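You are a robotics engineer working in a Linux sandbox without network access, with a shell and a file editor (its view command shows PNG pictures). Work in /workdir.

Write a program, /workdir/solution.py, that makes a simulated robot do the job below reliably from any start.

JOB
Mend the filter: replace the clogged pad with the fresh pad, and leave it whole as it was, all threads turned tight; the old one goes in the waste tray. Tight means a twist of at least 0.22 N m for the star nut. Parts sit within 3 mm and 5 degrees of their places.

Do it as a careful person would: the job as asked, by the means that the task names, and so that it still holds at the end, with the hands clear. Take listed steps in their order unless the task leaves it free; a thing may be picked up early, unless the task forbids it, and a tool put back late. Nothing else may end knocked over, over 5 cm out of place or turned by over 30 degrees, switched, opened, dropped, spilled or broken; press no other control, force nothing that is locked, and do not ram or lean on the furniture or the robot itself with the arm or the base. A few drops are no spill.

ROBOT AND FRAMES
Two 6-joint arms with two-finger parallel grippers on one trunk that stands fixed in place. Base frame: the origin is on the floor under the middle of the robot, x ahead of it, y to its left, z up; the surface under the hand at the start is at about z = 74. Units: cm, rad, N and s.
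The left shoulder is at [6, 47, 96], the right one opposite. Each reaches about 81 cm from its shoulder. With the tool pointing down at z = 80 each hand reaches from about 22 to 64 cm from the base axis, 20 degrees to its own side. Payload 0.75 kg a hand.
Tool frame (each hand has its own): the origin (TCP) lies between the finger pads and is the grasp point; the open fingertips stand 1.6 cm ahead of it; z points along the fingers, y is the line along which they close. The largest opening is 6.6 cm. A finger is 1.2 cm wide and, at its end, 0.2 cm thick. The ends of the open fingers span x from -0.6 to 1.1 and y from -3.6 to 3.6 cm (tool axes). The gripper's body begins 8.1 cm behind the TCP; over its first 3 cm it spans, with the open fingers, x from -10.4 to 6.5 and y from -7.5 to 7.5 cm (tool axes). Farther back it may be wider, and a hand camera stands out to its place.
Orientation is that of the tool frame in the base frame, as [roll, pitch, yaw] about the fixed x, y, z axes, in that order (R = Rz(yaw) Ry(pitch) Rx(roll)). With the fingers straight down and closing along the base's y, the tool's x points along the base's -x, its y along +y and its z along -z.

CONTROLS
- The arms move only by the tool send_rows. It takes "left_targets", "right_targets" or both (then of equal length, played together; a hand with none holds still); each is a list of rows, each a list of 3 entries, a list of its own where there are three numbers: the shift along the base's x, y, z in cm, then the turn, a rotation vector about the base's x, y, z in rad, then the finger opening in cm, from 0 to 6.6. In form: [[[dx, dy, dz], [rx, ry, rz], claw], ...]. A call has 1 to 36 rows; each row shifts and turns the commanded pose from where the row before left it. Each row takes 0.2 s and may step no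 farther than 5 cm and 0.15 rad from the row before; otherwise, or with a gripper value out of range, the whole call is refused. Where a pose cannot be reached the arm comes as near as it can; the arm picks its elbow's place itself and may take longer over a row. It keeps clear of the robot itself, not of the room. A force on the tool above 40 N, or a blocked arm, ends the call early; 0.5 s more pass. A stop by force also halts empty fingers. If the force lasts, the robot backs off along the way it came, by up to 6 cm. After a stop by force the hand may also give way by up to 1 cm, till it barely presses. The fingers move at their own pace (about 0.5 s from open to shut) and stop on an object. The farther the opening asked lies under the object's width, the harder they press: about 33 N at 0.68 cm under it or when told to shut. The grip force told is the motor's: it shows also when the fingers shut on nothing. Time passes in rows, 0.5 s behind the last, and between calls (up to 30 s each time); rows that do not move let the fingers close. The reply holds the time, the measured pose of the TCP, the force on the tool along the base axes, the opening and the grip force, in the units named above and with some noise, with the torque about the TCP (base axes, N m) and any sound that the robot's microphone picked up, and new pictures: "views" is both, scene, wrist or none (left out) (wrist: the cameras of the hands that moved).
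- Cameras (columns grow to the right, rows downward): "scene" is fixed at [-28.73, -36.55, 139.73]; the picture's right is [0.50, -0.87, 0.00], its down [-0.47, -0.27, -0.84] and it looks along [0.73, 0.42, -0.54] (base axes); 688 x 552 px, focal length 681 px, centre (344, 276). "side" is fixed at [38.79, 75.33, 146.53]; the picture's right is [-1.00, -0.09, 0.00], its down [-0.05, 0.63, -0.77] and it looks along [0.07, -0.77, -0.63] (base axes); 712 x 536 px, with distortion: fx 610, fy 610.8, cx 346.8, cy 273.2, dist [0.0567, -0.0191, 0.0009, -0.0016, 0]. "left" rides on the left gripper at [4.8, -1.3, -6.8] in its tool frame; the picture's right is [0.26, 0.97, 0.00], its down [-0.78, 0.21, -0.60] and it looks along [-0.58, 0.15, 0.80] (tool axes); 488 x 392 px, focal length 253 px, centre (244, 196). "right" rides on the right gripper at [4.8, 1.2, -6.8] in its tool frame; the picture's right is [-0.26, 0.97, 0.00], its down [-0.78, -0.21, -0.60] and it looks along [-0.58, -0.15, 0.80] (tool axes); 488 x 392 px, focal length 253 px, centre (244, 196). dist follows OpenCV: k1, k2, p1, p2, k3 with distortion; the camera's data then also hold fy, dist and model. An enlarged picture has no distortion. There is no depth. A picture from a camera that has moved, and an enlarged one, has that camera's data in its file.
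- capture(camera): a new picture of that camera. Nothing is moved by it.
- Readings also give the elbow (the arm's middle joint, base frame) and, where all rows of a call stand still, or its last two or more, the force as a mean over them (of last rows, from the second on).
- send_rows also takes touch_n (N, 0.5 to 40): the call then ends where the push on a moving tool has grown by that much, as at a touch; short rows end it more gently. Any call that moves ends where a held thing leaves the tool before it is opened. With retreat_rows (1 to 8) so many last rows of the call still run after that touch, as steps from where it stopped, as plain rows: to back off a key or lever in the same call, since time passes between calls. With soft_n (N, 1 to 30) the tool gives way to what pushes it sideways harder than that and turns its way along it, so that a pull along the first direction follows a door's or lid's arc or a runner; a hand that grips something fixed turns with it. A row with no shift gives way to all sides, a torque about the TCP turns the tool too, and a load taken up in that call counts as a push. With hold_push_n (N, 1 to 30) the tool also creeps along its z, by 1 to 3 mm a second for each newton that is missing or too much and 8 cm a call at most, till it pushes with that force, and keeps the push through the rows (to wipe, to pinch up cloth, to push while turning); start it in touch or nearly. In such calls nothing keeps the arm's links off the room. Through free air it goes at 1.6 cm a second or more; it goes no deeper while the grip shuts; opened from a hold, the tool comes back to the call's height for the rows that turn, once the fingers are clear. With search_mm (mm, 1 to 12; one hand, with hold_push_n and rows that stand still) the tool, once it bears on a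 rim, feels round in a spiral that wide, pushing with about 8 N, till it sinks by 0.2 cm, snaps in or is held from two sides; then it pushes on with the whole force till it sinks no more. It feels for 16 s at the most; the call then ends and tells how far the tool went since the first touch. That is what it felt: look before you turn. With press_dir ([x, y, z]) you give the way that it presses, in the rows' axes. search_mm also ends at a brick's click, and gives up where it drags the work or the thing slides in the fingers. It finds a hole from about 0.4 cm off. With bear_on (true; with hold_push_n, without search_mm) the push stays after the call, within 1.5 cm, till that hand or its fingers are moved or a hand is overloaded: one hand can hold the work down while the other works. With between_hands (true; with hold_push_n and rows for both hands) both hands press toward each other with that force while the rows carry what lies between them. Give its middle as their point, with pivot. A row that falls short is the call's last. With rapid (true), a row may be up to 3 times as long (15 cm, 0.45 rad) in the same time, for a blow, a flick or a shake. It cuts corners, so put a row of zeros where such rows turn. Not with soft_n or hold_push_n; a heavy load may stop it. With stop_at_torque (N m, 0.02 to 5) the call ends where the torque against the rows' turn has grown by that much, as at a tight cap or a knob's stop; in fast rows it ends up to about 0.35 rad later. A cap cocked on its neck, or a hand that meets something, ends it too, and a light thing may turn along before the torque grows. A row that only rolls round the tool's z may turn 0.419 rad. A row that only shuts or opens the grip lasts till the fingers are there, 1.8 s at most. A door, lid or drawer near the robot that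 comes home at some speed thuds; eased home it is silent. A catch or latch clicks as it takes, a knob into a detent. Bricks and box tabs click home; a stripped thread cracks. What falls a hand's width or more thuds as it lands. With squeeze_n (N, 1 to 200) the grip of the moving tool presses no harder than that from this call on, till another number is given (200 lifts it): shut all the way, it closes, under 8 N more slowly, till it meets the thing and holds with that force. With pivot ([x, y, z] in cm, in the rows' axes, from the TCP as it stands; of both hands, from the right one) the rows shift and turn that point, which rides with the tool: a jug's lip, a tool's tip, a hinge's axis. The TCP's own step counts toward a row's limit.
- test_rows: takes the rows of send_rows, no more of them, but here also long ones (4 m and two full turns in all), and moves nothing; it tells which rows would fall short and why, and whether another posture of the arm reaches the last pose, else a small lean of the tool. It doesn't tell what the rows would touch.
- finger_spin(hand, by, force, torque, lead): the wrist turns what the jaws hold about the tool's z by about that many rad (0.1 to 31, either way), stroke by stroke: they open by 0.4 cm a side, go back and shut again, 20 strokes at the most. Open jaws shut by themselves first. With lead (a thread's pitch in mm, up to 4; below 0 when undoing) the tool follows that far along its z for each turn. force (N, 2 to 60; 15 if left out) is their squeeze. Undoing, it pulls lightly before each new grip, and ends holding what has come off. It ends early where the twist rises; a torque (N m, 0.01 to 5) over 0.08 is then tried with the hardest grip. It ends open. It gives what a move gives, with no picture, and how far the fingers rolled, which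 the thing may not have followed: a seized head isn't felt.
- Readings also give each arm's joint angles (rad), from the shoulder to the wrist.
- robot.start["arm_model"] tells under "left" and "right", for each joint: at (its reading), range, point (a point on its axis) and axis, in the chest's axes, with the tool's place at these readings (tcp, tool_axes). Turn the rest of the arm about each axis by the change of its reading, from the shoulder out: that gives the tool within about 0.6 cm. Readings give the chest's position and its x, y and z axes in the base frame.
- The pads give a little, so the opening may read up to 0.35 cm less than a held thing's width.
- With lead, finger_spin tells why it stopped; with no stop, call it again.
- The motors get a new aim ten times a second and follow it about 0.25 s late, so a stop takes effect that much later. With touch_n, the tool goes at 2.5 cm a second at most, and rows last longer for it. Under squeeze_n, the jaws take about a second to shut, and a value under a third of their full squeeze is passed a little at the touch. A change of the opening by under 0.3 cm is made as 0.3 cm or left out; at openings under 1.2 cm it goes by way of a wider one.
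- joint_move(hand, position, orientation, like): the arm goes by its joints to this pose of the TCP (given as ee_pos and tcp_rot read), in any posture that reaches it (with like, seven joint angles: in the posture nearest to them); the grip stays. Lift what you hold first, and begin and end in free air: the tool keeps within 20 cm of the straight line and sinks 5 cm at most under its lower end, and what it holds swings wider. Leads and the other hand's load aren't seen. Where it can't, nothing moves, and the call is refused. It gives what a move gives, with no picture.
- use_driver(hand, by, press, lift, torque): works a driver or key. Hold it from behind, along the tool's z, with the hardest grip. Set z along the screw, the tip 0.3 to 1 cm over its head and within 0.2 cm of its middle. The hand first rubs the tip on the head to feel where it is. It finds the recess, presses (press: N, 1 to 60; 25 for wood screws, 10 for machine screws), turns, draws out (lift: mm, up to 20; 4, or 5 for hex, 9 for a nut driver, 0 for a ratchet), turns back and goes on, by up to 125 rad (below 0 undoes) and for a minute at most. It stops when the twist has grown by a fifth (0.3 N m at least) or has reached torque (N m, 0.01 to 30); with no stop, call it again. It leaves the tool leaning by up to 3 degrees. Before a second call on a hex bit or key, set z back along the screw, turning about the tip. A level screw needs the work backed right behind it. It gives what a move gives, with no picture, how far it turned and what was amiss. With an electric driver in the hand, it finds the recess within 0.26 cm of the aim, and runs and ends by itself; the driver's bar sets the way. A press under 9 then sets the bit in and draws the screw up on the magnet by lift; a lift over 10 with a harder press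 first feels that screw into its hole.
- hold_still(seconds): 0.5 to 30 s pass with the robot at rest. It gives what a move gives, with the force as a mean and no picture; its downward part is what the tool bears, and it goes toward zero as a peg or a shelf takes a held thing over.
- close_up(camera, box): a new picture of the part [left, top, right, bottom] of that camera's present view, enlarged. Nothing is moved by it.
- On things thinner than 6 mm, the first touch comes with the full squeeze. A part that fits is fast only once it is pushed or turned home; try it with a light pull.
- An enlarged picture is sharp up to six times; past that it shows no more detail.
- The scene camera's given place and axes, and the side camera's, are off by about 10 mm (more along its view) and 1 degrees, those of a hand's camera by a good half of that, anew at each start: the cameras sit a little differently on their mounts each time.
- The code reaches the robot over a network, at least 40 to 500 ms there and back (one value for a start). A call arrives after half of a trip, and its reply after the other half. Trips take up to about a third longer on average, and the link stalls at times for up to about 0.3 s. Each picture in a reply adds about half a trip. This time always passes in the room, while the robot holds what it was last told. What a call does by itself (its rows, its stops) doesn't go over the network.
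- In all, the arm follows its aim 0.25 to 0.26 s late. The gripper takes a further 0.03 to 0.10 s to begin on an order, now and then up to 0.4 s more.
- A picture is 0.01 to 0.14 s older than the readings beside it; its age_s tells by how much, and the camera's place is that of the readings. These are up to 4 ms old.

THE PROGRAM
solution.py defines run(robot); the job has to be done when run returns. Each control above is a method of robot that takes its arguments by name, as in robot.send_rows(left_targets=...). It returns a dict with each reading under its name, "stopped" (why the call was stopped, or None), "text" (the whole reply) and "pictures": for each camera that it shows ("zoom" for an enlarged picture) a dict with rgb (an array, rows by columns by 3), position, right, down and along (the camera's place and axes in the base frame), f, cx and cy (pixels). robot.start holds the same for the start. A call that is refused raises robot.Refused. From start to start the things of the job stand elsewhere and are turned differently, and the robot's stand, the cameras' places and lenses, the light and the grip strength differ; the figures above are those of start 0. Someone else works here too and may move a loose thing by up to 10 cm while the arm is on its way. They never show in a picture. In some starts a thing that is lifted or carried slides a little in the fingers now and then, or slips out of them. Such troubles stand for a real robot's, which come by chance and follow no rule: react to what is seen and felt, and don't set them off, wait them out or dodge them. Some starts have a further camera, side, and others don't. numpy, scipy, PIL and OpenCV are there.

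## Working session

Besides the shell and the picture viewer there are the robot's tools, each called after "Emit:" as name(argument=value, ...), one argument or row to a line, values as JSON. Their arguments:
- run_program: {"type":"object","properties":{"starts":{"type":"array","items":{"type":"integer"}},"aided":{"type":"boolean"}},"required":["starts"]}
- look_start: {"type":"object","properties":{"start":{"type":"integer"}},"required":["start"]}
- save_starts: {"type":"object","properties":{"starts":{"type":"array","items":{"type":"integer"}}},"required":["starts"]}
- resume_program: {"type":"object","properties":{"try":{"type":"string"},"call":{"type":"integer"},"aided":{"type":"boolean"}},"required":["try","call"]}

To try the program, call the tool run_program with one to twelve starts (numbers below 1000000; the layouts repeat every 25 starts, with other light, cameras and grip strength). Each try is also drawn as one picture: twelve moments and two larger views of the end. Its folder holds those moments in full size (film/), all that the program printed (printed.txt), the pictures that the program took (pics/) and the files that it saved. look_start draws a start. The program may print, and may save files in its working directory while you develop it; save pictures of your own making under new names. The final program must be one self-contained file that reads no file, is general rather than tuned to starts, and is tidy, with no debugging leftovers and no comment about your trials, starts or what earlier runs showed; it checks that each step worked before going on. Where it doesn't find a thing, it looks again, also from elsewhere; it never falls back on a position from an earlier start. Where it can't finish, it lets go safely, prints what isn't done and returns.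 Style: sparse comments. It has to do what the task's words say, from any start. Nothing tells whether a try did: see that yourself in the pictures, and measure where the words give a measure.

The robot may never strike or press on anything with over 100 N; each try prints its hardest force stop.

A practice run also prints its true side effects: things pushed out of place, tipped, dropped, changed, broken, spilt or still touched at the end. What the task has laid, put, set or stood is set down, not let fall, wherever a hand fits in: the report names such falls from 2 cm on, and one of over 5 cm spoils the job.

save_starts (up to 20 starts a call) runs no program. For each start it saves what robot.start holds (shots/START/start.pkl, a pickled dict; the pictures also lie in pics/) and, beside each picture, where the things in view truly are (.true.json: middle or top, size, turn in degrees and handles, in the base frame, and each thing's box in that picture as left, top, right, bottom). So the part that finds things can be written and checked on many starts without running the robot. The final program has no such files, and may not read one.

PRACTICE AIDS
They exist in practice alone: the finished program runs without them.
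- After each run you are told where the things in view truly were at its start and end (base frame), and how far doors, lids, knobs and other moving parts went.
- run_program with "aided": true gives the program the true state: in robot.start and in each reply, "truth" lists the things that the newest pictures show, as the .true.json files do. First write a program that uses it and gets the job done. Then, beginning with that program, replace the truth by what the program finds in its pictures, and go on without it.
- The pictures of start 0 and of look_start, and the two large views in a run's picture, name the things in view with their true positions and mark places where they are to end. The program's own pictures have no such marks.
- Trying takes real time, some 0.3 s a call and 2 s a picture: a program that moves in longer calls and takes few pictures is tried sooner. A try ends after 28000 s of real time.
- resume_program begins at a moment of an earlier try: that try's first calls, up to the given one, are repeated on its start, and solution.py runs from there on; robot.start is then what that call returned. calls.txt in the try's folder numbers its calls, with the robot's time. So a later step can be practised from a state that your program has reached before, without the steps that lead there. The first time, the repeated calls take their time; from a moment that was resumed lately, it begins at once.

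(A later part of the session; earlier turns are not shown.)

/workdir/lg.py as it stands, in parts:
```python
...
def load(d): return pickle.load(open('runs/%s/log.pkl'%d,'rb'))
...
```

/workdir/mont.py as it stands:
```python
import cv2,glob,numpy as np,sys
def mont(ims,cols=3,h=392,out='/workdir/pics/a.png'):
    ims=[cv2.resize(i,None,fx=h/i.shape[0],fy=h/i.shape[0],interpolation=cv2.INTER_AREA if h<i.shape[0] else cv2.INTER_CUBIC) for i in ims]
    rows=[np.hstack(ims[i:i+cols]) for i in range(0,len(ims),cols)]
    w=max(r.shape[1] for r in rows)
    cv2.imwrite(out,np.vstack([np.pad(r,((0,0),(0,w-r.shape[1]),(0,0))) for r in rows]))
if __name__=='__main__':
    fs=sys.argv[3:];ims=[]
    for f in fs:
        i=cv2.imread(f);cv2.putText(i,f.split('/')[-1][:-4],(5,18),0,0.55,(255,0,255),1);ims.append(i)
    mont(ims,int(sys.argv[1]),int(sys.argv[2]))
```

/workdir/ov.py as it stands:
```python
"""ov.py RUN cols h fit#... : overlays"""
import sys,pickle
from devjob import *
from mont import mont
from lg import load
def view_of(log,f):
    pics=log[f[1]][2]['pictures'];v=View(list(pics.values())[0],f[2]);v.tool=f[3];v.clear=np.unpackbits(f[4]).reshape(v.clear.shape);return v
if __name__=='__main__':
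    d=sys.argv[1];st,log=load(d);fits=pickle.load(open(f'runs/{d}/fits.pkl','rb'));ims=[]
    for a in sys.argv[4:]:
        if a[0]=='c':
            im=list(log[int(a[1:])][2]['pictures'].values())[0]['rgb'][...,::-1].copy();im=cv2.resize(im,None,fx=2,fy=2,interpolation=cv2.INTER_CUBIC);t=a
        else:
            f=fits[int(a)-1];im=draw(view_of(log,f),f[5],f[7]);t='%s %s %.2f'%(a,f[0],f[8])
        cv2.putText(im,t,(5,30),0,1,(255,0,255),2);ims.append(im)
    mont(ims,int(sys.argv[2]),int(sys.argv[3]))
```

```bash
cd /workdir && for s in 1 2 4 6 10 14 19; do echo "== $s"; grep -E "^(thread|Trying)|   (try|seat)" runs/016_start$s/trace.txt | sed -e 's/array(//; s/)//g; s/  */ /g' | cut -c1-150; done
```

```text
== 1
thread c325 left
 try [-0.04 0.06 -0.41] [-0.15 0. 0.49] [0.5, -0.1, 2.0] ([-0.1, 0. ], 1.0, 84.9
 seat [-0.14 0.08 -0.33] [-3.5, 2.7, 8.6] ([-0.1, 0.1], 1.0, 77.5
Trying again: the collector plate slipped out of the fingers.
thread c369 left
 try [ 0.04 0.06 -0.34] [-0.04 0. 0.66] [0.4, -1.2, 1.3] ([0.1, 0. ], 0.0, 84.7
 seat [-0.13 0.01 -0.14] [1.6, -0.8, 5.3] ([0., 0.], 0.0, 78.4
thread c396 left
 try [-0.03 -0.02 -0.32] [-0.06 -0. 0.75] [0.0, -0.9, 2.4] ([0., 0.], 1.0, 84.6
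 seat [-0.16 0.05 -0.14] [1.0, 0.7, 7.3] ([-0.1, 0.1], 1.0, 79.8
thread c423 left
 try [-0.06 -0.01 -0.34] [-0.01 -0.01 0.93] [0.5, 0.3, 1.6] ([0.1, 0. ], 0.0, 84.4
 seat [-0.06 -0.02 -0.06] [3.3, -0.5, 12.1] ([0., 0.], 0.0, 81.2
thread c447 left
 try [ 0.03 -0.12 -0.35] [ 0.08 -0.03 0.49] [1.8, -0.5, 0.2] ([0.2, 0. ], 0.0, 84.9
 seat [ 0.04 -0.02 -0.07] [0.7, 0.4, 3.5] ([0.2, 0. ], 0.0, 82.1
thread c474 left
 try [-0.01 -0. -0.27] [-0.08 0.05 0.34] [1.7, -0.1, 2.1] ([0.01, 0.07], -24.0, 85.1
 seat [-0.17 0.03 0. ] [-0.2, 0.0, 1.5] ([0.01, 0.07], -25.0, 84.2
Trying again: the fingers did not close on the star nut.
Trying again: the star nut is not where it should be.
 try: getattr(cls(robot,fn(
== 2
Trying again: the left arm was stopped.
Trying again: the left arm was stopped.
Trying again: the fresh pad slipped out of the fingers.
thread c379 left
 try [-0.07 0.04 -0.39] [-0.01 -0.02 0.82] [1.2, -0.4, 2.6] ([-0.1, 0. ], 0.0, 84.6
 seat [-0.03 0.08 -0.01] [0.3, -0.8, 10.1] ([-0.1, 0.1], 0.0, 77.5
thread c400 left
 try [ 0.01 -0.05 -0.27] [-0.03 -0.02 0.68] [0.1, 0.4, 1.5] ([-0.1, 0. ], 0.0, 84.8
 seat [-0.09 0.03 -0.02] [-1.9, 1.6, 5.0] ([-0.2, 0.1], 0.0, 78.4
thread c425 left
 try [ 0.03 -0.06 -0.25] [ 0.02 -0.12 0.89] [0.6, -0.1, 1.9] ([ 0. , -0.1], 0.0, 84.6
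 seat [-0.1 0.01 0.01] [1.1, -0.5, 9.5] ([-0.1, 0. ], 0.0, 79.8
thread c448 left
 try [ 0.01 -0.03 -0.51] [-0. 0.01 0.59] [1.9, -0.3, 2.5] ([-0.1, 0. ], 0.0, 84.7
 seat [-0.06 0.04 -0.26] [-0.9, -0.6, 6.6] ([-0.2, 0.1], 0.0, 81.2
thread c473 left
 try [-0.06 0.02 -0.36] [-0.08 0.11 0.37] [1.7, -0.7, 0.1] ([-0.1, 0.1], 0.0, 85.0
 seat [-0.13 0.13 -1.41] [-2.4, 1.3, 18.1] ([-0.2, 0.1], 0.0, 83.4
Trying again: the head plate sticks on its way down.
thread c509 left
 try [-0.01 -0.14 -0.33] [-0.01 0.04 0.5 ] [1.0, -0.8, 0.4] ([-0.1, 0. ], 0.0, 84.9
 seat [-0.11 0.1 -1.41] [-1.0, 1.7, 17.7] ([-0.1, 0.1], 0.0, 83.4
Trying again: the head plate sticks on its way down.
thread c545 left
 try [ 0.01 -0.05 -0.44] [-0.04 0.07 0.47] [0.2, -1.6, 0.3] ([-0.1, 0. ], 0.0, 84.9
 seat [-0. 0.05 -0.05] [2.3, -2.7, 4.0] ([0., 0.], 0.0, 82.1
thread c573 left
 try [ 0.05 -0.02 -0.16] [-0.04 0.1 0.63] [10.4, -10.3, 0.1] ([ 0.08, -0.08], 89.0, 85.0
 seat [-0.11 0.11 0.26] [8.4, -8.2, 10.3] ([-0.02, 0.02], 89.0, 84.2
Trying again: the fingers did not get round the star nut.
thread c697 left
 try [-0.01 0.01 -0.58] [-0.18 -0. 0.67] [1.3, -0.2, 2.3] ([ 0.02, -0.02], -30.0, 85.0
 seat [-0.23 0.01 0.2 ] [4.1, -3.0, 5.0] ([-0.08, -0.02], -30.0, 84.2
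Trying again: the fingers did not get round the filter.
Trying again: the left arm was stopped.
 try: getattr(cls(robot,fn(
== 4
thread c329 left
 try [ 0.02 0.02 -0.48] [0. 0.04 0.74] [1.7, -1.8, 0.7] ([0.1, 0. ], -1.0, 84.7
 seat [-0.02 0. -0.01] [-0.9, -0.7, 6.9] ([0., 0.], -1.0, 77.5
Trying again: the collector plate is not where it should be.
thread c373 left
 try [ 0.04 -0.03 -0.43] [ 0.1 -0.03 0.66] [0.8, -1.2, 3.0] ([ 0.1, -0.1], 0.0, 84.8
 seat [-0.1 0.07 0. ] [0.4, -0.7, 5.9] ([-0.1, 0. ], 0.0, 78.4
thread c400 left
 try [-0.02 -0.06 -0.27] [ 0.09 -0.15 0.87] [-1.5, 1.7, 0.1] ([ 0.1, -0.1], 0.0, 84.6
 seat [-0.03 0.04 -0.04] [-0.1, 0.2, 8.3] ([0., 0.], 0.0, 79.8
thread c422 left
 try [ 0.03 0.06 -0.71] [0.03 0. 0.72] [-0.8, 0.5, 1.4] ([0.1, 0. ], 0.0, 84.7
 seat [ 0. 0.02 -0.01] [0.9, -1.6, 8.4] ([0.1, 0. ], 0.0, 81.2
thread c444 left
 try [ 0.12 -0.16 -0.43] [0.05 0.04 0.51] [1.1, -0.9, 0.4] ([0.2, 0. ], 0.0, 84.9
 seat [-0. 0.04 0.01] [1.9, -3.0, 5.3] ([0.1, 0. ], 0.0, 82.1
thread c471 left
 try [ 0.02 -0. -0.42] [-0. 0.06 0.25] [4.2, -4.5, 10.9] ([0.23, 0.05], 29.0, 85.4
 try [-0.01 0.02 -0.65] [-0.2 -0.04 0.61] [0.7, -2.3, 2.3] ([ 0.03, -0.05], 28.0, 85.1
 seat [-0.25 -0.02 0.27] [1.2, -2.4, 5.0] ([ 0.03, -0.05], 29.0, 84.2
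Trying again: the fingers did not get round the star nut.
thread c605 left
 try [-0. 0.03 -0.68] [-0.01 0.13 0.26] [1.7, -1.5, 11.0] ([0.47, 0.15], -31.0, 85.5
 try [-0.01 -0.03 -0.51] [-0.03 0.02 0.27] [1.4, -1.9, 11.5] ([0.37, 0.05], -31.0, 85.4
 try [-0.05 -0.04 -0.56] [-0.09 0.02 0.27] [0.5, 0.3, 9.2] ([0.37, 0.05], -31.0, 85.4
 try [-0.22 0.01 -0.26] [-0.29 0.05 0.41] [1.8, -0.7, 3.9] ([0.17, 0.05], -31.0, 85.3
 seat [-0.28 -0.02 0.08] [2.7, -0.4, 3.1] ([ 0.17, -0.05], -31.0, 84.4
== 6
thread c327 left
 try [-0.01 -0.05 -0.3 ] [ 0.07 -0.05 0.99] [-1.1, 0.5, 2.2] ([ 0.1, -0.2], 0.0, 84.3
 seat [-0.02 -0.01 -0.13] [0.4, 0.4, 11.7] ([ 0. , -0.2], 0.0, 77.5
thread c350 left
 try [-0.08 -0. -0.29] [ 0.05 -0.01 0.84] [2.1, -2.0, 2.0] ([ 0.1, -0.2], 0.0, 84.5
 seat [ 0.01 0.03 -0.12] [2.2, -1.1, 10.5] ([ 0.1, -0.2], 0.0, 78.4
thread c375 left
Trying again: the feed plate slipped out of the fingers.
thread c395 left
 try [-0.03 -0.01 -0.42] [0.06 0. 1.01] [-0.3, 0.9, 1.3] ([ 0.1, -0.2], 0.0, 84.4
 seat [ 0.06 0.09 -0.09] [3.1, -2.5, 11.0] ([ 0.1, -0.1], 0.0, 79.8
thread c419 left
 try [-0. 0.06 -0.33] [-0.01 -0.04 0.65] [2.0, -1.0, 3.1] ([ 0. , -0.2], 0.0, 84.7
 seat [-0.08 0.18 -0.13] [0.2, -0.9, 6.2] ([-0.1, 0. ], 0.0, 81.2
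thread c444 left
 try [ 0.09 -0.19 -0.35] [-0. -0.07 0.03] [-3.2, 3.7, 6.1] ([ 0. , -0.3], 0.0, 85.4
 try [ 0.04 -0.09 -0.47] [ 0.04 -0.01 0.74] [0.9, -1.6, -0.9] ([ 0.1, -0.2], 0.0, 84.8
 seat [0.02 0.01 0.06] [2.7, -0.8, 4.8] ([ 0.1, -0.2], 0.0, 82.1
thread c481 left
 try [ 0.03 -0.06 -0.39] [-0.08 0.07 -0.05] [3.6, -3.7, 11.6] ([-0.24, -0.21], 29.0, 85.4
 try [-0.14 0.05 -0.37] [-0.19 0.08 -0.11] [4.8, -4.3, 11.3] ([-0.44, -0.11], 29.0, 85.4
 try [-0.01 0.07 -0.23] [-0.06 0.2 -0.1 ] [5.2, -3.9, 10.4] ([-0.34, -0.01], 29.0, 85.4
 try [-0.12 -0.07 -0.38] [-0.39 0.14 -0.09] [0.1, 0.8, 10.1] ([-0.54, -0.11], 29.0, 85.4
 try [ 0.13 0.03 -0.4 ] [0.27 0.16 0.46] [1.0, -1.6, 2.5] ([ 0.06, -0.11], 29.0, 84.9
 seat [ 0.21 0.17 -0.02] [1.3, -0.5, 5.3] ([-0.04, -0.01], 29.0, 84.2
thread c628 left
 try [-0.26 0.19 -1.67] [-0.33 0.2 -0.71] [2.0, -1.0, 2.1] ([ 0.04, -0.19], -31.0, 86.2
 try [-0.27 0.17 -1.66] [-0.27 0.15 -0.71] [2.4, -1.0, 2.3] ([ 0.14, -0.29], -30.0, 86.2
 try [-0.25 0.15 -1.66] [-0.34 0.19 -0.62] [2.1, -0.4, 2.3] ([ 0.04, -0.29], -31.0, 86.1
 try [-0.39 0.15 -1.7 ] [-0.45 0.22 -0.9 ] [2.5, -2.4, 2.5] ([-0.06, -0.19], -31.0, 86.4
 try [-0.03 0.1 -1.6 ] [-0.16 0.12 -0.62] [2.4, -1.6, 2.0] ([ 0.24, -0.29], -31.0, 86.1
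 try [-0.23 -0.02 -1.66] [-0.38 0.1 -0.76] [1.9, -1.2, 1.2] ([ 0.04, -0.39], -31.0, 86.3
 try [-0.33 0.38 -1.73] [-0.31 0.39 -0.66] [-2.8, 1.8, 1.1] ([ 0.04, -0.09], -31.0, 86.2
 try [-0.26 0.18 -1.68] [-0.45 0.16 -0.91] [-1.2, 0.5, 1.4] ([-0.06, -0.29], -33.0, 86.4
Trying again: the star nut does not go on.
thread c734 left
 try [ 0.06 0.05 -0.35] [-0.05 0.2 0.86] [1.8, -1.9, 3.0] ([ 0.04, -0.09], 89.0, 84.6
 seat [-0.11 0.24 0.06] [-1.6, -0.1, 7.3] ([ 0.04, -0.09], 89.0, 84.2
== 10
thread c336 left
 try [-0.04 -0. -0.42] [ 0.14 -0.07 0.88] [2.2, -2.1, 1.7] ([ 0.1, -0.1], -1.0, 84.6
 seat [ 0.05 -0.05 -0.01] [2.2, -3.2, 11.0] ([ 0. , -0.1], 0.0, 77.5
thread c362 left
 try [ 0.05 0.05 -0.2 ] [ 0.16 -0.09 1.12] [1.0, -3.8, 2.0] ([ 0.1, -0.1], 0.0, 84.3
 seat [ 0.05 -0. -0. ] [-1.0, 1.8, 10.9] ([ 0. , -0.1], 0.0, 78.4
thread c388 left
 try [ 0.01 0.01 -0.18] [0.09 0.03 0.8 ] [0.8, -0.2, 2.1] ([0., 0.], -1.0, 84.6
 seat [ 0.13 -0. -0.01] [-3.6, 3.2, 8.9] ([ 0. , -0.1], 0.0, 79.8
thread c413 left
 try [ 0.01 0.06 -0.28] [ 0.09 -0. 0.83] [1.8, -1.5, 2.7] ([0., 0.], 0.0, 84.6
 seat [ 0.11 -0.05 -0.02] [0.1, -0.6, 7.1] ([ 0. , -0.1], 0.0, 81.2
thread c438 left
 try [-0.03 -0.03 -0.54] [-0.14 0.14 0.02] [1.5, -0.7, 7.3] ([-0.2, 0. ], 0.0, 85.4
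 try [-0.03 0.03 -0.63] [-0.02 0.1 0.49] [0.8, -1.1, -0.1] ([-0.1, 0. ], 0.0, 84.9
 seat [-0.06 0.15 -1.38] [-4.0, 4.1, 18.2] ([-0.1, 0.1], 0.0, 83.4
Trying again: the head plate sticks on its way down.
thread c478 left
 try [ 0.05 0.03 -0.18] [0.08 0.04 1. ] [0.6, -0.7, 0.7] ([ 0. , -0.1], 0.0, 84.5
 seat [0.13 0.05 0.04] [2.3, -1.5, 8.4] ([ 0.1, -0.1], 0.0, 82.1
thread c502 left
 try [-0.01 -0.06 -0.53] [-0.04 0.03 0.4 ] [2.8, -2.4, 3.1] ([ 0.08, -0.01], 31.0, 85.3
 seat [-0.07 0.07 -0.02] [2.2, -2.0, 2.6] ([ 0.08, -0.01], 31.0, 84.5
Trying again: the fingers did not get round the star nut.
thread c635 left
 try [-0.03 -0.04 -0.38] [-0.03 0.07 0.68] [1.6, -0.9, 1.8] ([ 0.04, -0.06], -10.0, 84.9
 seat [-0.03 0.11 0.17] [1.9, -0.9, 5.0] ([-0.06, 0.04], -10.0, 84.2
Trying again: the fingers did not get round the filter.
Trying again: the left arm was stopped.
Trying again: the left arm was stopped.
Trying again: the left arm was stopped.
Trying again: the left arm was stopped.
Trying again: the left arm was stopped.
 try: getattr(cls(robot,fn(
== 14
thread c325 right
 try [ 0.04 0.02 -0.67] [-0. 0.03 0.58] [-0.1, 0.5, 2.5] ([0.2, 0.1], 0.0, 84.9
 seat [-0.02 0.01 0. ] [1.3, 1.0, 7.1] ([0.1, 0.1], 0.0, 77.5
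thread c352 right
 try [ 0.01 0.03 -0.63] [-0.04 0.08 0.99] [0.6, 0.7, 1.7] ([0.1, 0.1], 0.0, 84.5
 seat [-0. 0.01 0.08] [-1.5, -1.0, 7.2] ([0.1, 0.1], 0.0, 78.4
thread c375 right
 try [-0.1 -0.07 -0.85] [-0.03 -0.07 0.43] [1.0, 0.6, 1.3] ([ 0.1, -0.1], 0.0, 85.1
 seat [-0. -0.02 0.06] [1.5, 2.7, 5.5] ([0.1, 0. ], 0.0, 79.8
Trying again: the fingers did not get round the coarse pad.
thread c413 right
 try [ 0.05 0.05 -0.39] [ 0.01 -0.03 0.55] [1.5, 0.0, 2.5] ([0.2, 0. ], 0.0, 84.9
 seat [-0.05 -0.02 -0. ] [-1.2, -0.2, 6.4] ([0.1, 0. ], 0.0, 81.2
thread c438 right
 try [-0.03 -0.03 -0.31] [ 0.02 -0.07 0.44] [0.6, -0.3, 0.3] ([0.1, 0. ], 0.0, 85.0
 seat [-0.1 -0.2 -1.39] [-1.2, -2.9, 16.9] ([ 0.1, -0.2], 0.0, 83.5
Trying again: the head plate sticks on its way down.
thread c473 right
 try [ 0.02 -0.08 -0.37] [0. 0.08 1.22] [-1.5, -1.0, -0.3] ([0.2, 0.1], 0.0, 84.3
 seat [-0.06 -0.03 0.08] [1.4, 1.7, 10.7] ([0.1, 0. ], 0.0, 82.1
thread c500 right
 try [ 0.02 0.06 -0.62] [-0.03 0.06 0.21] [-2.5, -4.2, 10.6] ([0.32, 0.14], -90.0, 85.5
 try [ 0.02 0. -0.26] [-0.06 -0.03 0.19] [0.3, 0.3, 10.1] ([0.32, 0.04], 89.0, 85.5
 try [-0.01 0.03 -0.68] [-0.07 -0.06 0.2 ] [0.3, 1.1, 7.7] ([0.32, 0.04], 89.0, 85.5
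 try [-0.18 0.01 -0.47] [-0.29 -0.04 0.48] [1.1, 0.0, 2.2] ([0.12, 0.04], 89.0, 85.2
 seat [-0.3 -0.08 0.06] [1.1, 1.4, 3.0] ([0.12, 0.04], 89.0, 84.4
thread c638 right
 try [ 0. -0.05 -0.74] [-0.11 -0.24 0.21] [-1.1, -1.1, 0.9] ([-0.02, -0.14], -29.0, 85.4
 try [-0.08 -0. -0.53] [-0.05 -0.14 0.45] [2.1, 1.9, 2.0] ([-0.02, -0.04], -29.0, 85.2
 seat [-0.02 -0.08 0.2 ] [2.4, 3.8, 3.0] ([0.08, 0.06], -29.0, 84.2
Trying again: the right arm was stopped.
Trying again: the right arm was stopped.
Trying again: the right arm was stopped.
Trying again: the right arm was stopped.
Trying again: the right arm was stopped.
Trying again: the right arm was stopped.
 try: getattr(cls(robot,fn(
== 19
thread c324 left
 try [-0.02 0.03 -0.25] [-0.03 0.05 1.04] [1.2, -1.2, 3.4] ([ 0. , -0.1], 0.0, 84.4
 seat [-0.02 0.06 -0. ] [0.4, -0.5, 9.5] ([0., 0.], 0.0, 77.5
thread c347 left
 try [-0.05 0.01 -0. ] [ 0.03 -0.06 1.05] [-4.7, 2.6, -0.3] ([ 0.1, -0.2], 0.0, 84.4
 seat [-0.02 0.03 -0.09] [-0.4, -0.6, 6.5] ([ 0. , -0.1], 0.0, 78.4
thread c376 left
 try [ 0.01 -0.04 -0.43] [ 0.02 -0.02 1.21] [2.1, -1.6, 1.9] ([ 0.1, -0.1], 0.0, 84.2
 seat [-0.02 0.01 -0.05] [2.7, -0.5, 15.0] ([ 0. , -0.1], 0.0, 79.8
thread c398 left
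 try [ 0.06 0.03 -0.43] [-0.12 0.04 0.68] [1.1, -1.4, 2.4] ([-0.1, 0. ], 0.0, 84.7
 seat [-0.1 -0.02 0. ] [3.1, -2.4, 6.6] ([-0.1, -0.1], 0.0, 81.2
thread c423 left
 try [ 0.02 -0.02 -0.18] [ 0.03 -0.03 1.24] [-4.4, 2.6, -0.2] ([ 0.1, -0.2], 0.0, 84.3
 seat [-0.01 -0.01 0.11] [6.2, -3.5, 10.9] ([ 0.1, -0.1], 0.0, 82.1
thread c446 left
 try [-0.07 0.07 -0.28] [-0.01 0.06 0.58] [1.9, -0.9, 2.5] ([ 0.03, -0.01], 29.0, 84.9
 seat [-0.1 0.01 0.1 ] [0.7, -0.4, 6.0] ([ 0.03, -0.01], 29.0, 84.2
thread c552 left
 try [-0.1 0.19 -1.52] [-0.45 0.11 -0.85] [14.3, -10.0, -0.7] ([-0.23, -0.09], -75.0, 86.5
 try [-0.34 0.26 -2.01] [-0.44 0.35 -0.92] [16.7, -11.1, 0.5] ([-0.23, 0.21], -75.0, 86.5
 try [-0.36 0.29 -2.59] [-0.56 0.1 -1.1 ] [15.9, -11.0, 0.8] ([-0.33, -0.09], -75.0, 86.7
 try [-0.47 0.36 -2.34] [-0.47 0.28 -1.16] [-14.4, 10.5, -2.3] ([-0.23, 0.11], 84.0, 86.7
 try [-0.2 0.24 -2.18] [-0.24 0.27 -1.04] [6.4, -3.6, -1.4] ([-0.13, 0.11], 89.0, 86.5
 try [-0.41 0.1 -2.75] [-0.53 0.24 -1.49] [2.8, -1.6, 2.5] ([-0.43, 0.11], 89.0, 86.9
 try [-0.46 0.39 -2.42] [-0.42 0.55 -0.92] [15.3, -11.0, -0.3] ([-0.33, 0.41], 89.0, 86.3
 try [-0.48 0.27 -2.4 ] [-0.51 0.2 -0.97] [12.1, -8.9, -0.2] ([-0.33, 0.01], 89.0, 86.4
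Trying again: the star nut does not go on.
Trying again: something lies in the way of the star nut.
Trying again: something lies in the way of the star nut.
Trying again: the star nut is not where it should be.
Trying again: the star nut is not where it should be.
Trying again: the star nut is not where it should be.
Trying again: the star nut is not where it should be.
Trying again: the star nut is not where it should be.
 try: getattr(cls(robot,fn(
```

```bash
cd /workdir && for s in 1 2 4 6 10 14 19; do echo "== $s"; grep -E "stroke [789]|stroke 1[0-9]|^      -?[0-9]" runs/016_start$s/trace.txt | sed -e 's/array(//; s/)//g; s/  */ /g; s/stopped in row/row/; s/(.* hand: the torque.*measured one//' | cut -c1-110 | tr '\n' ';' ; echo; done
```

```text
== 1
 stroke 7 9.67 None 2.68 0.18 ([ 0.01, -0.03], -34.0, 83.5; stroke 8 9.57 row 8  -2.06 -0.31 ([ 0.01, -0.03], 4.0, 83.5; -2.062 0.39 [-132.0, -136.0, -29.0]; -2.036 0.38 [-132.0, -137.0, -29.0]; -2.006 0.4 [-132.0, -139.0, -29.0]; -1.978 0.48 [-132.0, -141.0, -29.0]; -1.938 0.33 [-132.0, -143.0, -29.0]; -1.918 0.53 [-132.0, -144.0, -29.0]; -1.895 0.52 [-132.0, -145.0, -29.0]; -1.863 0.51 [-132.0, -147.0, -29.0];
== 2
 stroke 7 9.56 None 2.69 0.19 ([-0.02, 0.02], 84.0, 83.5; stroke 8 9.47 row 5  -2.36 -0.32 ([-0.02, 0.02], -77.0, 83.5; -2.358 0.34 [-77.0, 91.0, 0.0]; -2.327 0.35 [-77.0, 91.0, -2.0]; -2.297 0.4 [-77.0, 91.0, -4.0]; -2.266 0.45 [-77.0, 91.0, -5.0]; -2.24 0.48 [-77.0, 91.0, -7.0]; -2.21 0.46 [-77.0, 91.0, -9.0]; -2.18 0.51 [-77.0, 91.0, -10.0]; -2.148 0.39 [-77.0, 91.0, -12.0]; stroke 7 9.69 None 2.70 0.11 ([ 0.02, -0.02], -32.0, 83.6; stroke 8 9.57 None 2.70 0.23 ([ 0.02, -0.02], -81.0, 83.5; stroke 9 9.48 row 3  -2.46 -0.3 ([ 0.02, -0.02], -69.0, 83.5; -2.448 0.4 [-77.0, 172.0, -11.0]; -2.42 0.39 [-77.0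, 171.0, -11.0]; -2.391 0.37 [-77.0, 170.0, -11.0]; -2.357 0.37 [-77.0, 169.0, -11.0]; -2.329 0.42 [-77.0, 168.0, -11.0]; -2.301 0.43 [-77.0, 167.0, -11.0]; -2.273 0.45 [-77.0, 165.0, -11.0]; -2.245 0.5 [-77.0, 164.0, -11.0];
== 4
 stroke 7 9.59 None 2.68 0.16 ([ 0.03, -0.05], 25.0, 83.5; stroke 8 9.48 row 7  -2.10 -0.31 ([ 0.03, -0.05], 59.0, 83.5; -2.095 0.39 [-98.0, 90.0, 22.0]; -2.065 0.39 [-98.0, 90.0, 21.0]; -2.034 0.42 [-98.0, 90.0, 19.0]; -2.008 0.44 [-98.0, 90.0, 17.0]; -1.978 0.5 [-98.0, 90.0, 16.0]; -1.949 0.5 [-98.0, 90.0, 14.0]; -1.922 0.54 [-98.0, 90.0, 13.0]; -1.894 0.52 [-98.0, 90.0, 11.0]; stroke 7 9.54 None 2.69 0.18 ([-0.03, -0.05], -32.0, 83.5; stroke 8 9.46 row 8  -2.06 -0.25 ([-0.03, 0.05], 3.0, 83.5; -2.064 0.25 [-98.0, 79.0, 11.0]; -2.026 0.22 [-98.0, 79.0, 12.0]; -2.006 0.35 [-98.0, 79.0, 12.0]; -1.972 0.35 [-98.0, 78.0, 12.0]; -1.939 0.42 [-98.0, 76.0, 12.0]; -1.916 0.36 [-98.0, 75.0, 12.0]; -1.885 0.43 [-98.0, 74.0, 12.0]; -1.857 0.52 [-98.0, 73.0, 12.0];
== 6
 stroke 7 9.66 None 2.68 0.16 ([-0.04, -0.01], 19.0, 83.5; stroke 8 9.56 row 5  -2.28 -0.32 ([-0.04, -0.01], 43.0, 83.5; -2.275 0.34 [-110.0, 30.0, 27.0]; -2.246 0.34 [-110.0, 30.0, 25.0]; -2.215 0.41 [-110.0, 30.0, 23.0]; -2.185 0.42 [-110.0, 30.0, 21.0]; -2.157 0.46 [-110.0, 30.0, 20.0]; -2.129 0.47 [-110.0, 30.0, 18.0]; -2.106 0.57 [-110.0, 30.0, 17.0]; stroke 7 9.59 None 2.68 0.13 ([ 0.04, -0.09], 85.0, 83.5; stroke 8 9.47 row 9  -1.97 -0.32 ([ 0.04, -0.09], -53.0, 83.5; -1.974 0.31 [-110.0, 123.0, 17.0]; -1.941 0.29 [-110.0, 122.0, 17.0]; -1.913 0.43 [-110.0, 121.0, 17.0]; -1.885 0.45 [-110.0, 119.0, 17.0]; -1.857 0.47 [-110.0, 118.0, 17.0]; -1.832 0.49 [-110.0, 117.0, 17.0]; -1.796 0.49 [-110.0, 115.0, 17.0]; -1.772 0.52 [-110.0, 114.0, 17.0];
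== 10
 stroke 7 9.57 None 2.68 0.08 ([0.06, 0.06], 29.0, 83.5; stroke 8 9.50 row 18  -1.03 -0.33 ([ 0.06, -0.04], -56.0, 83.5; -1.027 0.36 [-105.0, 29.0, -50.0]; -0.999 0.4 [-105.0, 29.0, -51.0]; -0.964 0.4 [-105.0, 29.0, -53.0]; -0.939 0.37 [-105.0, 29.0, -54.0]; -0.908 0.44 [-105.0, 29.0, -56.0]; -0.879 0.42 [-105.0, 29.0, -56.0]; -0.848 0.41 [-105.0, 29.0, -57.0]; -0.814 0.26 [-105.0, 29.0, -57.0]; stroke 7 9.61 None 2.69 0.14 ([-0.06, -0.06], -11.0, 83.5; stroke 8 9.51 row 7  -2.10 -0.32 ([-0.06, -0.06], 21.0, 83.5; -2.096 0.34 [-105.0, 54.0, -57.0]; -2.068 0.33 [-105.0, 52.0, -57.0]; -2.031 0.39 [-105.0, 50.0, -57.0]; -2.01 0.43 [-105.0, 49.0, -57.0]; -1.972 0.32 [-105.0, 48.0, -57.0]; -1.953 0.41 [-105.0, 48.0, -57.0]; -1.921 0.4 [-105.0, 48.0, -57.0]; -1.887 0.4 [-105.0, 47.0, -57.0];
== 14
 stroke 7 9.73 None 2.70 0.09 ([0.02, 0.04], 83.0, 83.6; stroke 8 9.64 None 2.70 0.17 ([0.02, 0.04], 31.0, 83.5; stroke 9 9.49 row 14  -1.41 -0.32 ([0.02, 0.04], -76.0, 83.5; -1.409 0.35 [-97.0, 29.0, -21.0]; -1.379 0.38 [-97.0, 29.0, -23.0]; -1.362 0.44 [-97.0, 29.0, -24.0]; -1.321 0.46 [-97.0, 29.0, -26.0]; -1.296 0.55 [-97.0, 29.0, -27.0]; -1.271 0.53 [-97.0, 29.0, -28.0]; -1.238 0.56 [-97.0, 29.0, -30.0]; stroke 7 9.64 None 2.69 0.11 ([-0.02, -0.04], 46.0, 83.5; stroke 8 9.52 row 5  1.19 -0.24 ([-0.02, -0.04], 73.0, 83.5; 1.189 0.49 [-97.0, 10.0, -30.0]; 1.215 0.66 [-97.0, 9.0, -30.0];
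== 19
 stroke 7 9.57 None 2.70 0.25 ([ 0.03, -0.01], 30.0, 83.5; stroke 8 9.42 row 6  -2.20 -0.37 ([ 0.03, -0.01], 60.0, 83.5; -2.204 0.4 [-94.0, 26.0, 28.0]; -2.182 0.59 [-94.0, 25.0, 28.0];
```

```bash
cd /workdir && for s in 9 16 24 2; do echo "== $s"; grep -n -m1 -B7 -A3 "arm was stopped" runs/016_start$s/trace.txt | cut -c1-420; done; cat lg.py
```

```text
== 9
177-put c287 right [ 53.5 -21.6  74.5] waste tray
178-  fit#145 c289 sight_load clogged pad q0.77 s40 v0.91 [ 0.2  0.2 -0. ] [-0.    0.01  0.  ] 
179-  fit#146 c289 put - q0.60 s19 v0.38 [ 0.  -0.1  0.2] [-0.02  0.03  0.03] 
180-  fit#147 c295 spot waste tray q0.75 s42 v0.89 [ 0.4 -0.1 -0. ] [ 0.03  0.01 -0.  ] 
181-  fit#148 c297 spot clogged pad q0.86 s36 v1.00 [-0.1 -0.   0.1] [ 0.02 -0.12  0.01] 
182-pick c297 right fresh pad [ 28. -14.  74.]
183-  fit#149 c299 spot fresh pad q0.83 s48 v1.00 [-0.2  0.2 -0. ] [-0.04 -0.01  0.02] 
184:Trying again: the right arm was stopped.
185-recover c300
186-   !! c300 None ["right hand out of reach, approached as far as the arm can: row 8 (row 8: the arm would meet the robot's body; short by 0.8 cm and 0.0 rad)"]
187-       filter foot [36.6, 5.9, 79.7] -148.0 0
== 16
159-  fit#132 c257 spot filter q0.64 s44 v0.92 [-0.1  0.5  0.2] [-0.09 -0.   -0.04] 
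160-  fit#133 c259 sight clogged pad q0.75 s39 v1.00 [ 0.1 -0.3 -0.1] [-0.17  0.04  0.22] 
161-lift c264 left
162-  fit#134 c266 sight_load clogged pad q0.83 s40 v0.92 [ 0.2 -0.2 -0.3] [ 0.02  0.07 -0.  ] 
163-put c266 left [53.4 -1.5 74.4] waste tray
164-  fit#135 c268 sight_load clogged pad q0.76 s35 v0.92 [ 0.2 -0.1 -0.1] [0.03 0.01 0.02] 
165-  fit#136 c268 put - q0.56 s12 v0.34 [ 0.1  0.1 -0.3] [-0.01 -0.02  0.06] 
166:Trying again: the left arm was stopped.
167-recover c271
168-   !! c271 None ['left hand out of reach, approached as far as the arm can: row 4 (row 4: joint 2 at its end (1 is at the shoulder); short by 0.8 cm and 0.0 rad)']
169-       filter foot [54.9, 25.9, 79.7] -56.0 0
== 24
187-  fit#140 c293 spot waste tray q0.76 s46 v0.89 [0.3 0.  0. ] [ 0.03 -0.03  0.02] 
188-  fit#141 c295 spot clogged pad q0.88 s39 v1.00 [-0.1  0.   0.1] [-0.17  0.07 -0.03] 
189-sight_studs c295
190-  fit#142 c298 sight filter q0.68 s64 v0.89 [-0.2  0.1  0.3] [-0.06 -0.04  0.02] 
191-  fit#143 c298 sight_studs - q0.62 s9 v1.00 [ 0.  -0.  -0.2] [-0.03 -0.04 -0.01] 
192-pick c298 left fresh pad [35.8  5.7 77.4] filter
193-  fit#144 c300 spot fresh pad q0.81 s48 v1.00 [-0.  -0.8 -1.3] [-1.08 -0.06  0.06] 
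194:Trying again: the left arm was stopped.
195-recover c301
196-   !! c301 None ["left hand out of reach, approached as far as the arm can: row 9 (row 9: the arm would meet the robot's body; short by 2.4 cm and 0.0 rad)"]
197-       filter foot [36.9, 6.5, 79.7] -97.0 0
== 2
185-  fit#149 c320 spot fresh pad q0.48 s18 v1.00 [ 0.3 -0.2 -1.3] [-0.91  1.13  0.03] TINT
186-  fit#150 c320 spot fresh pad q0.63 s35 v1.00 [ 0.4 -0.5 -4.4] [0.78 0.09 0.1 ] 
187-  fit#151 c320 spot fresh pad q0.64 s36 v1.00 [ 0.1 -0.9  7.3] [-0.44  0.91  0.14] 
188-  fit#152 c320 spot fresh pad q0.42 s12 v0.93 [ 0.1 -0.3  3.3] [0.08 0.95 0.13] TINT
189-  fit#153 c320 spot fresh pad q0.14 s-16 v1.00 [0.1 0.1 2.5] [-0.23  0.13  0.1 ] 
190-  fit#154 c320 spot fresh pad q0.07 s-3 v0.29 [ 0.   0.  -0.8] [ 0.   -0.06 -0.  ] 
191-  fit#155 c320 spot fresh pad q0.16 s-14 v1.00 [-0.   0.3 -1. ] [-0.16  0.02  0.06] 
192:Trying again: the left arm was stopped.
193-recover c321
194-   !! c321 None ['left hand out of reach, approached as far as the arm can: row 22 (row 22: the arm is stretched; short by 0.5 cm and 0.105 rad)']
195-       filter foot [45.5, 11.1, 79.7] -77.0 0
import pickle,sys,numpy as np
def load(d): return pickle.load(open('runs/%s/log.pkl'%d,'rb'))
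if __name__=='__main__':
    st,log=load(sys.argv[1]);a,b=int(sys.argv[2]),int(sys.argv[3])
    for i,(n,k,r) in enumerate(log):
        if not a<=i<b: continue
        if n!='send_rows': print(i,n,k.get('camera',''));continue
        h='left' if 'left_targets' in k else 'right';t=k[h+'_targets']
        d=np.sum([x[0] for x in t],0);w=np.sum([x[1] for x in t],0)
        ex=[l for l in r['text'].split('\n') if l and not l.startswith(('left_','right_','time','chest','left joints','right joints'))]
        print(i,h[0],len(t),d.round(2),w.round(2),t[-1][2],'|',r[h+'_ee_pos'],r[h+'_contact_force'],r[h+'_ft_torque'][2],r[h+'_finger_gap'],{a:b for a,b in k.items() if 'targ' not in a} or '',*ex)
```

```bash
cd /workdir && grep -n -m1 -B14 -A45 "did not close on the star" runs/016_start1/trace.txt | cut -c1-170 | grep -v "^[0-9]*-       \(coll\|feed\|coarse\|head\|fresh\|clog\|waste\|filter\)"
```

```text
348-  fit#244 c579 sight filter q0.59 s36 v0.91 [ 0.  -0.2  0.3] [ 0.07 -0.1  -0.02] 
349-pick c579 left star nut [44.1 12.4 83.5] filter
350-  fit#245 c581 spot star nut q0.56 s5 v1.00 [ 0.1 -0.1 -0.2] [-0.15 -0.05 -0.22] 
351-  fit#246 c581 spot star nut q0.48 s4 v1.00 [ 0.  -0.  -1.5] [-0.24  0.   -0.13] 
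352-  fit#247 c581 spot star nut q0.48 s4 v1.00 [ 0.  -0.   0.9] [-0.2  -0.14 -0.13] 
353-  fit#248 c581 spot star nut q0.56 s5 v1.00 [ 0.1 -0.1 -0.2] [-0.15 -0.05 -0.22] 
354-  fit#249 c581 spot star nut q0.48 s4 v1.00 [ 0.  -0.  -1.5] [-0.24  0.   -0.13] 
355-  fit#250 c581 spot star nut q0.48 s4 v1.00 [ 0.  -0.   0.9] [-0.2  -0.14 -0.13] 
356-  fit#251 c581 spot star nut q0.60 s6 v1.00 [ 0. -0.  0.] [ 0.13  0.08 -0.22] 
357-  fit#252 c581 spot star nut q0.49 s4 v1.00 [ 0.   0.  -1.8] [ 0.08  0.04 -0.09] 
358-  fit#253 c581 spot star nut q0.50 s4 v1.00 [-0.   0.   1.3] [ 0.03  0.1  -0.09] 
359-  fit#254 c583 sight star nut q0.73 s16 v1.00 [0.  0.  0.5] [ 0.14 -0.21 -0.01] 
360-  fit#255 c583 sight star nut q0.59 s11 v1.00 [ 0.1  0.1 -7.3] [ 0.06 -0.2   0.02] 
361-  fit#256 c583 sight star nut q0.49 s7 v1.00 [0.  0.1 6.6] [ 0.17 -0.12  0.01] 
362:Trying again: the fingers did not close on the star nut.
363-recover c591
364-   !! c591 None []
371-       star nut [50.7, 19.8, 84.6] -147.0 0
372-       star nut [32.7, 20.2, 75.9] 58.0 89
375-sight_studs c596
376-  fit#257 c598 sight filter q0.62 s39 v0.88 [ 0.1 -0.2  0.1] [0.04 0.   0.04] 
377-pick c598 left star nut [44.1 12.4 83.5] filter
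378-  fit#258 c600 spot star nut q0.44 s3 v1.00 [-0.   0.  -0.6] [ 0.14  0.01 -0.03] 
379-  fit#259 c600 spot star nut q0.36 s1 v1.00 [ 0.  -0.  -1.6] [ 0.12 -0.06  0.03] 
380-  fit#260 c600 spot star nut q0.42 s3 v1.00 [0.  0.  1.3] [ 0.08  0.09 -0.02] 
381-  fit#261 c600 spot star nut q0.44 s3 v1.00 [-0.   0.  -0.6] [ 0.14  0.01 -0.03] 
382-  fit#262 c600 spot star nut q0.36 s1 v1.00 [ 0.  -0.  -1.6] [ 0.12 -0.06  0.03] 
383-  fit#263 c600 spot star nut q0.42 s3 v1.00 [0.  0.  1.3] [ 0.08  0.09 -0.02] 
384-  fit#264 c600 spot star nut q0.41 s2 v1.00 [ 0.   0.  -0.3] [ 0.17  0.03 -0.03] 
385-  fit#265 c600 spot star nut q0.37 s2 v1.00 [ 0.  -0.  -1.6] [ 0.17 -0.04  0.02] 
386-  fit#266 c600 spot star nut q0.44 s3 v1.00 [ 0.  -0.   1.3] [ 0.1   0.14 -0.02] 
387-  fit#267 c600 spot star nut q0.40 s2 v1.00 [ 2.2 -0.7  1. ] [ 0.02 -0.05 -0.11] 
388-  fit#268 c600 spot star nut q0.39 s2 v1.00 [ 0.3 -1.8 -2. ] [ 0.   -0.07 -0.1 ] 
389-  fit#269 c600 spot star nut q0.40 s2 v1.00 [ 0.5 -1.9  1.2] [ 0.03  0.02 -0.3 ] 
390-  fit#270 c600 spot star nut q0.40 s2 v1.00 [ 2.4 -0.5  1.4] [ 0.07 -0.   -0.19] 
391-  fit#271 c600 spot star nut q0.38 s2 v1.00 [ 0.6 -1.6 -2. ] [ 0.06 -0.05 -0.1 ] 
392-  fit#272 c600 spot star nut q0.45 s3 v1.00 [ 0.7 -0.4 -1.8] [-0.23 -0.25 -0.42] 
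393-Trying again: the star nut is not where it should be.
394-recover c600
395-   !! c600 None []
402-       star nut [50.7, 19.8, 84.6] -147.0 0
403-       star nut [33.0, 20.3, 75.8] 61.0 90
406-find c603 star nut
407-  fit#273 c605 spot star nut q0.43 s3 v1.00 [ 0.  -0.  -0.3] [ 0.09 -0.04 -0.05] 
```

View /workdir/runs/016_start1/film.png

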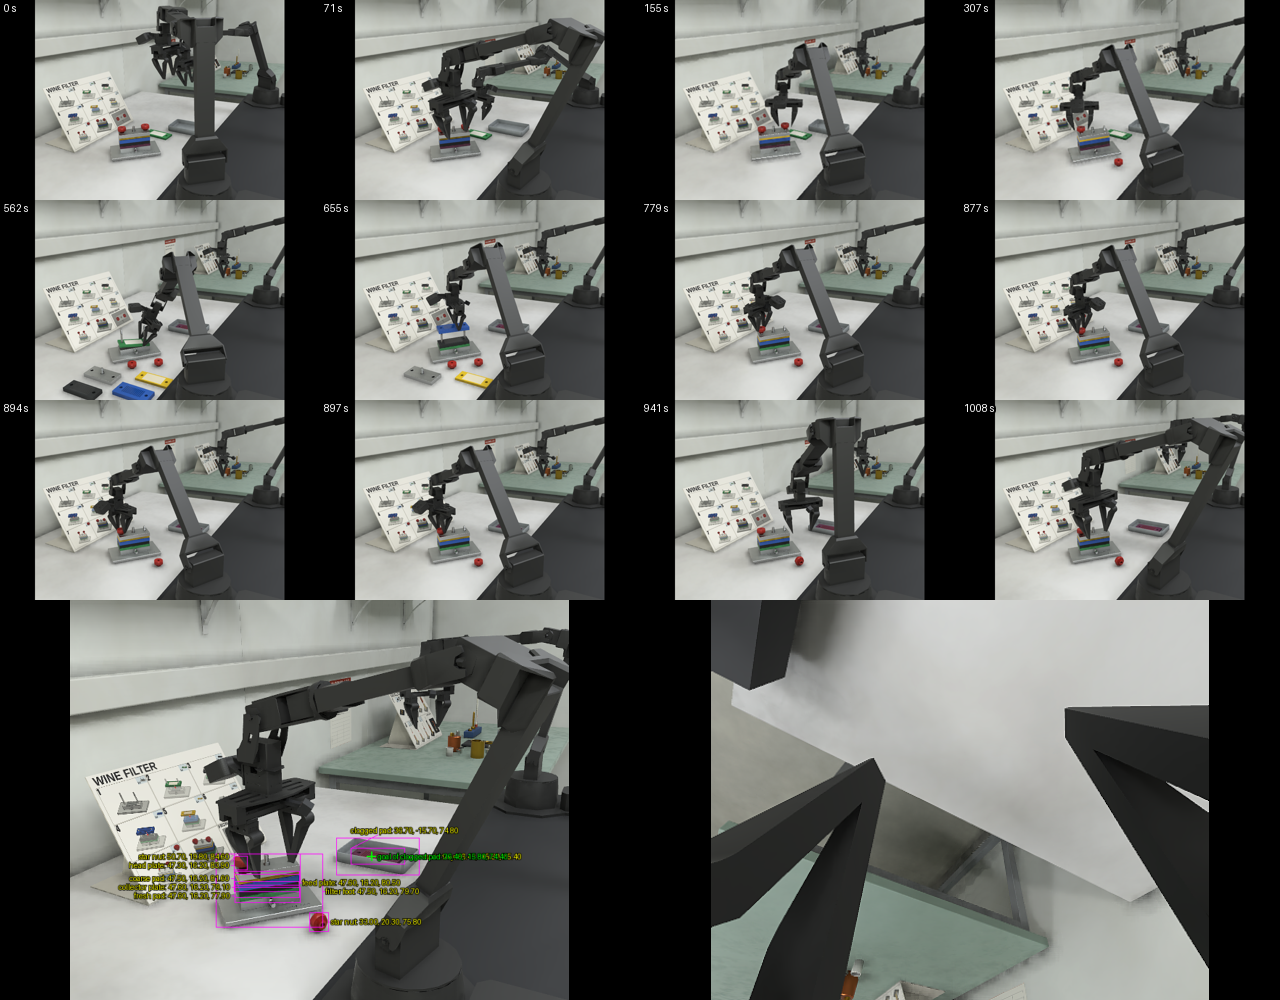

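```bash
cd /workdir && python3 lg.py 016_start1 579 596 | cut -c1-200; cat > tr.py <<'E'
import sys,lg
st,log=lg.load(sys.argv[1]);name=sys.argv[2];last=None
a,b=(int(sys.argv[3]),int(sys.argv[4])) if len(sys.argv)>3 else (0,9999)
for i,(n,k,r) in enumerate(log):
    t=[(x['centre'],x['yaw'],x['tilt']) for x in r.get('truth',[]) if x['name'].startswith(name)]
    if t and t!=last and a<=i<b: print(i,k.get('camera',''),*t)
    if t:last=t
E
python3 tr.py 016_start1 star 440 600 | awk 'NR%3==0' | cut -c1-120 | head -30
```

```text
579 l 16 [-15.28   7.65   2.85] [ 0.02 -0.03 -1.6 ] 6.6 | [31.59, 22.72, 92.71] [4.9, -4.6, 0.0] 0.08 6.6 
580 capture left
581 l 20 [  2.55  -2.62 -12.83] [ 0.03  0.02 -1.32] 5.2 | [34.03, 19.94, 80.95] [0.3, -0.7, 2.7] 0.0 5.2 
582 capture left
583 l 3 [-0.43  0.04 -0.9 ] [ 0.    0.01 -0.  ] 5.2 | [33.7, 20.04, 79.93] [1.4, -0.6, 1.9] 0.12 5.2 
584 l 3 [-0.23  0.2  -0.34] [ 0.    0.   -0.01] 5.2 | [33.52, 20.23, 79.6] [0.5, -0.3, 2.7] 0.04 5.2 
585 l 3 [ 0.07 -0.1   1.  ] [-0.02 -0.02  0.  ] 5.2 | [33.27, 20.45, 79.7] [4.9, -4.1, -3.5] -0.07 5.2 
586 l 3 [-0.41  0.39 -1.53] [0.02 0.02 0.  ] 5.2 | [33.07, 20.59, 79.0] [1.0, 0.1, 2.6] -0.03 5.2 
587 l 7 [-0.03  0.07 -2.54] [ 0. -0. -0.] 5.2 | [33.11, 20.58, 76.41] [1.7, 0.7, 3.0] -0.08 5.2 
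588 l 3 [-0.05 -0.03 -0.03] [-0.    0.    0.01] 5.2 | [33.07, 20.63, 76.29] [0.6, -0.1, 2.7] -0.08 5.2 
589 l 3 [ 0.29 -0.32  0.85] [-0.02 -0.01  0.  ] 5.2 | [33.05, 20.62, 76.29] [3.1, -3.8, -3.5] -0.08 5.2 
590 l 2 [0. 0. 0.] [0. 0. 0.] 0.0 | [33.05, 20.62, 76.3] [3.3, -3.8, 0.5] 0.01 2.14 
591 capture scene
592 l 2 [0. 0. 0.] [0. 0. 0.] 5.2 | [33.03, 20.6, 76.31] [-1.1, 0.1, -0.1] 0.05 5.15 
593 l 9 [ 0.04 -0.   13.94] [0.02 0.01 0.01] 5.2 | [32.97, 20.64, 90.05] [-0.6, -0.8, -4.2] 0.05 5.15 
594 joint_move 
595 joint_move 
474  ([50.8, 19.9, 87.9], -90.0, 0) ([33.5, 20.3, 75.1], -29.0, 0)
478  ([50.6, 19.8, 86.9], -108.0, 1) ([33.5, 20.3, 75.1], -29.0, 0)
484  ([50.7, 19.8, 85.4], -107.0, 0) ([33.5, 20.3, 75.1], -29.0, 0)
493  ([50.7, 19.8, 85.2], -52.0, 0) ([33.5, 20.3, 75.1], -29.0, 0)
509  ([50.7, 19.8, 85.0], 53.0, 0) ([33.5, 20.3, 75.1], -29.0, 0)
525  ([50.7, 19.8, 84.9], 104.0, 0) ([33.5, 20.3, 75.1], -29.0, 0)
536  ([50.7, 19.8, 84.7], -149.0, 0) ([33.5, 20.3, 75.1], -29.0, 0)
556  ([50.7, 19.8, 84.6], -136.0, 0) ([33.5, 20.3, 75.1], -29.0, 0)
564  ([50.7, 19.8, 84.6], -141.0, 0) ([33.5, 20.3, 75.1], -29.0, 0)
570  ([50.7, 19.8, 84.6], -145.0, 0) ([33.5, 20.3, 75.1], -29.0, 0)
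588  ([50.7, 19.8, 84.6], -147.0, 0) ([34.1, 19.6, 75.7], 60.0, 90)
592  ([50.7, 19.8, 84.6], -147.0, 0) ([33.0, 20.3, 75.8], 61.0, 90)
```

```bash
cd /workdir && python3 tr.py 016_start1 star 570 594 | cut -c1-120; python3 ov.py 016_start1 3 392 c580 c582 254
```

```text
570  ([50.7, 19.8, 84.6], -145.0, 0) ([33.5, 20.3, 75.1], -29.0, 0)
572  ([50.7, 19.8, 84.6], -147.0, 0) ([33.5, 20.3, 75.1], -29.0, 0)
587  ([50.7, 19.8, 84.6], -147.0, 0) ([34.1, 19.5, 75.7], 60.0, 90)
588  ([50.7, 19.8, 84.6], -147.0, 0) ([34.1, 19.6, 75.7], 60.0, 90)
589  ([50.7, 19.8, 84.6], -147.0, 0) ([34.1, 19.6, 75.7], 61.0, 90)
590  ([50.7, 19.8, 84.6], -147.0, 0) ([32.7, 20.2, 75.9], 58.0, 89)
592  ([50.7, 19.8, 84.6], -147.0, 0) ([33.0, 20.3, 75.8], 61.0, 90)
```

View /workdir/pics/a.png

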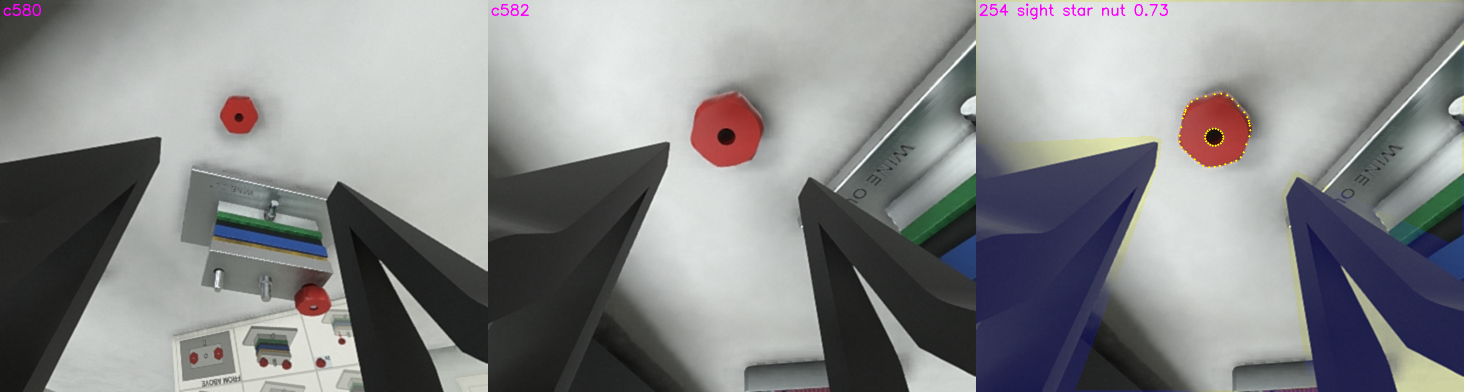

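```bash
cd /workdir && grep -n "cal \[" runs/016_start1/trace.txt | cut -c1-200; python3 - <<'E'
import pickle,numpy as np,lg
from main import *
np.set_printoptions(precision=2,suppress=True)
F=pickle.load(open('runs/016_start1/fits.pkl','rb'));st,log=lg.load('016_start1')
for k in (245,251,254):
    tag,c,cam,tool,_,shape,g,p,q=F[k-1];print(tag,c,'tool',tool[:3,3],tool[:3,2],'guess',g[:3,3],'fit',p[:3,3],q, 'read',log[c][2]['left_ee_pos'],log[c][2]['left_tcp_rot'])
for c in range(581,592):print(c,log[c][2]['left_ee_pos'],log[c][2]['left_tcp_rot'],log[c][2]['left_joint angles'])
E
```

```text
17:   cal [ 0.   -0.13  0.01  1.12 -0.7  -0.91] [ 0.    0.   -0.01 -0.14 -0.29  0.12] [0.79 1.2  1.22 0.74 0.9  2.17] 2
34:   cal [-0.   -0.15  0.06  0.84  1.61  3.2 ] [ 0.01 -0.01  0.   -0.25  0.5   0.57] [0.27 0.33 0.47 0.45 0.16 0.44] 2Traceback (most recent call last):
  File "<stdin>", line 6, in <module>
KeyError: 'left_ee_pos'
```

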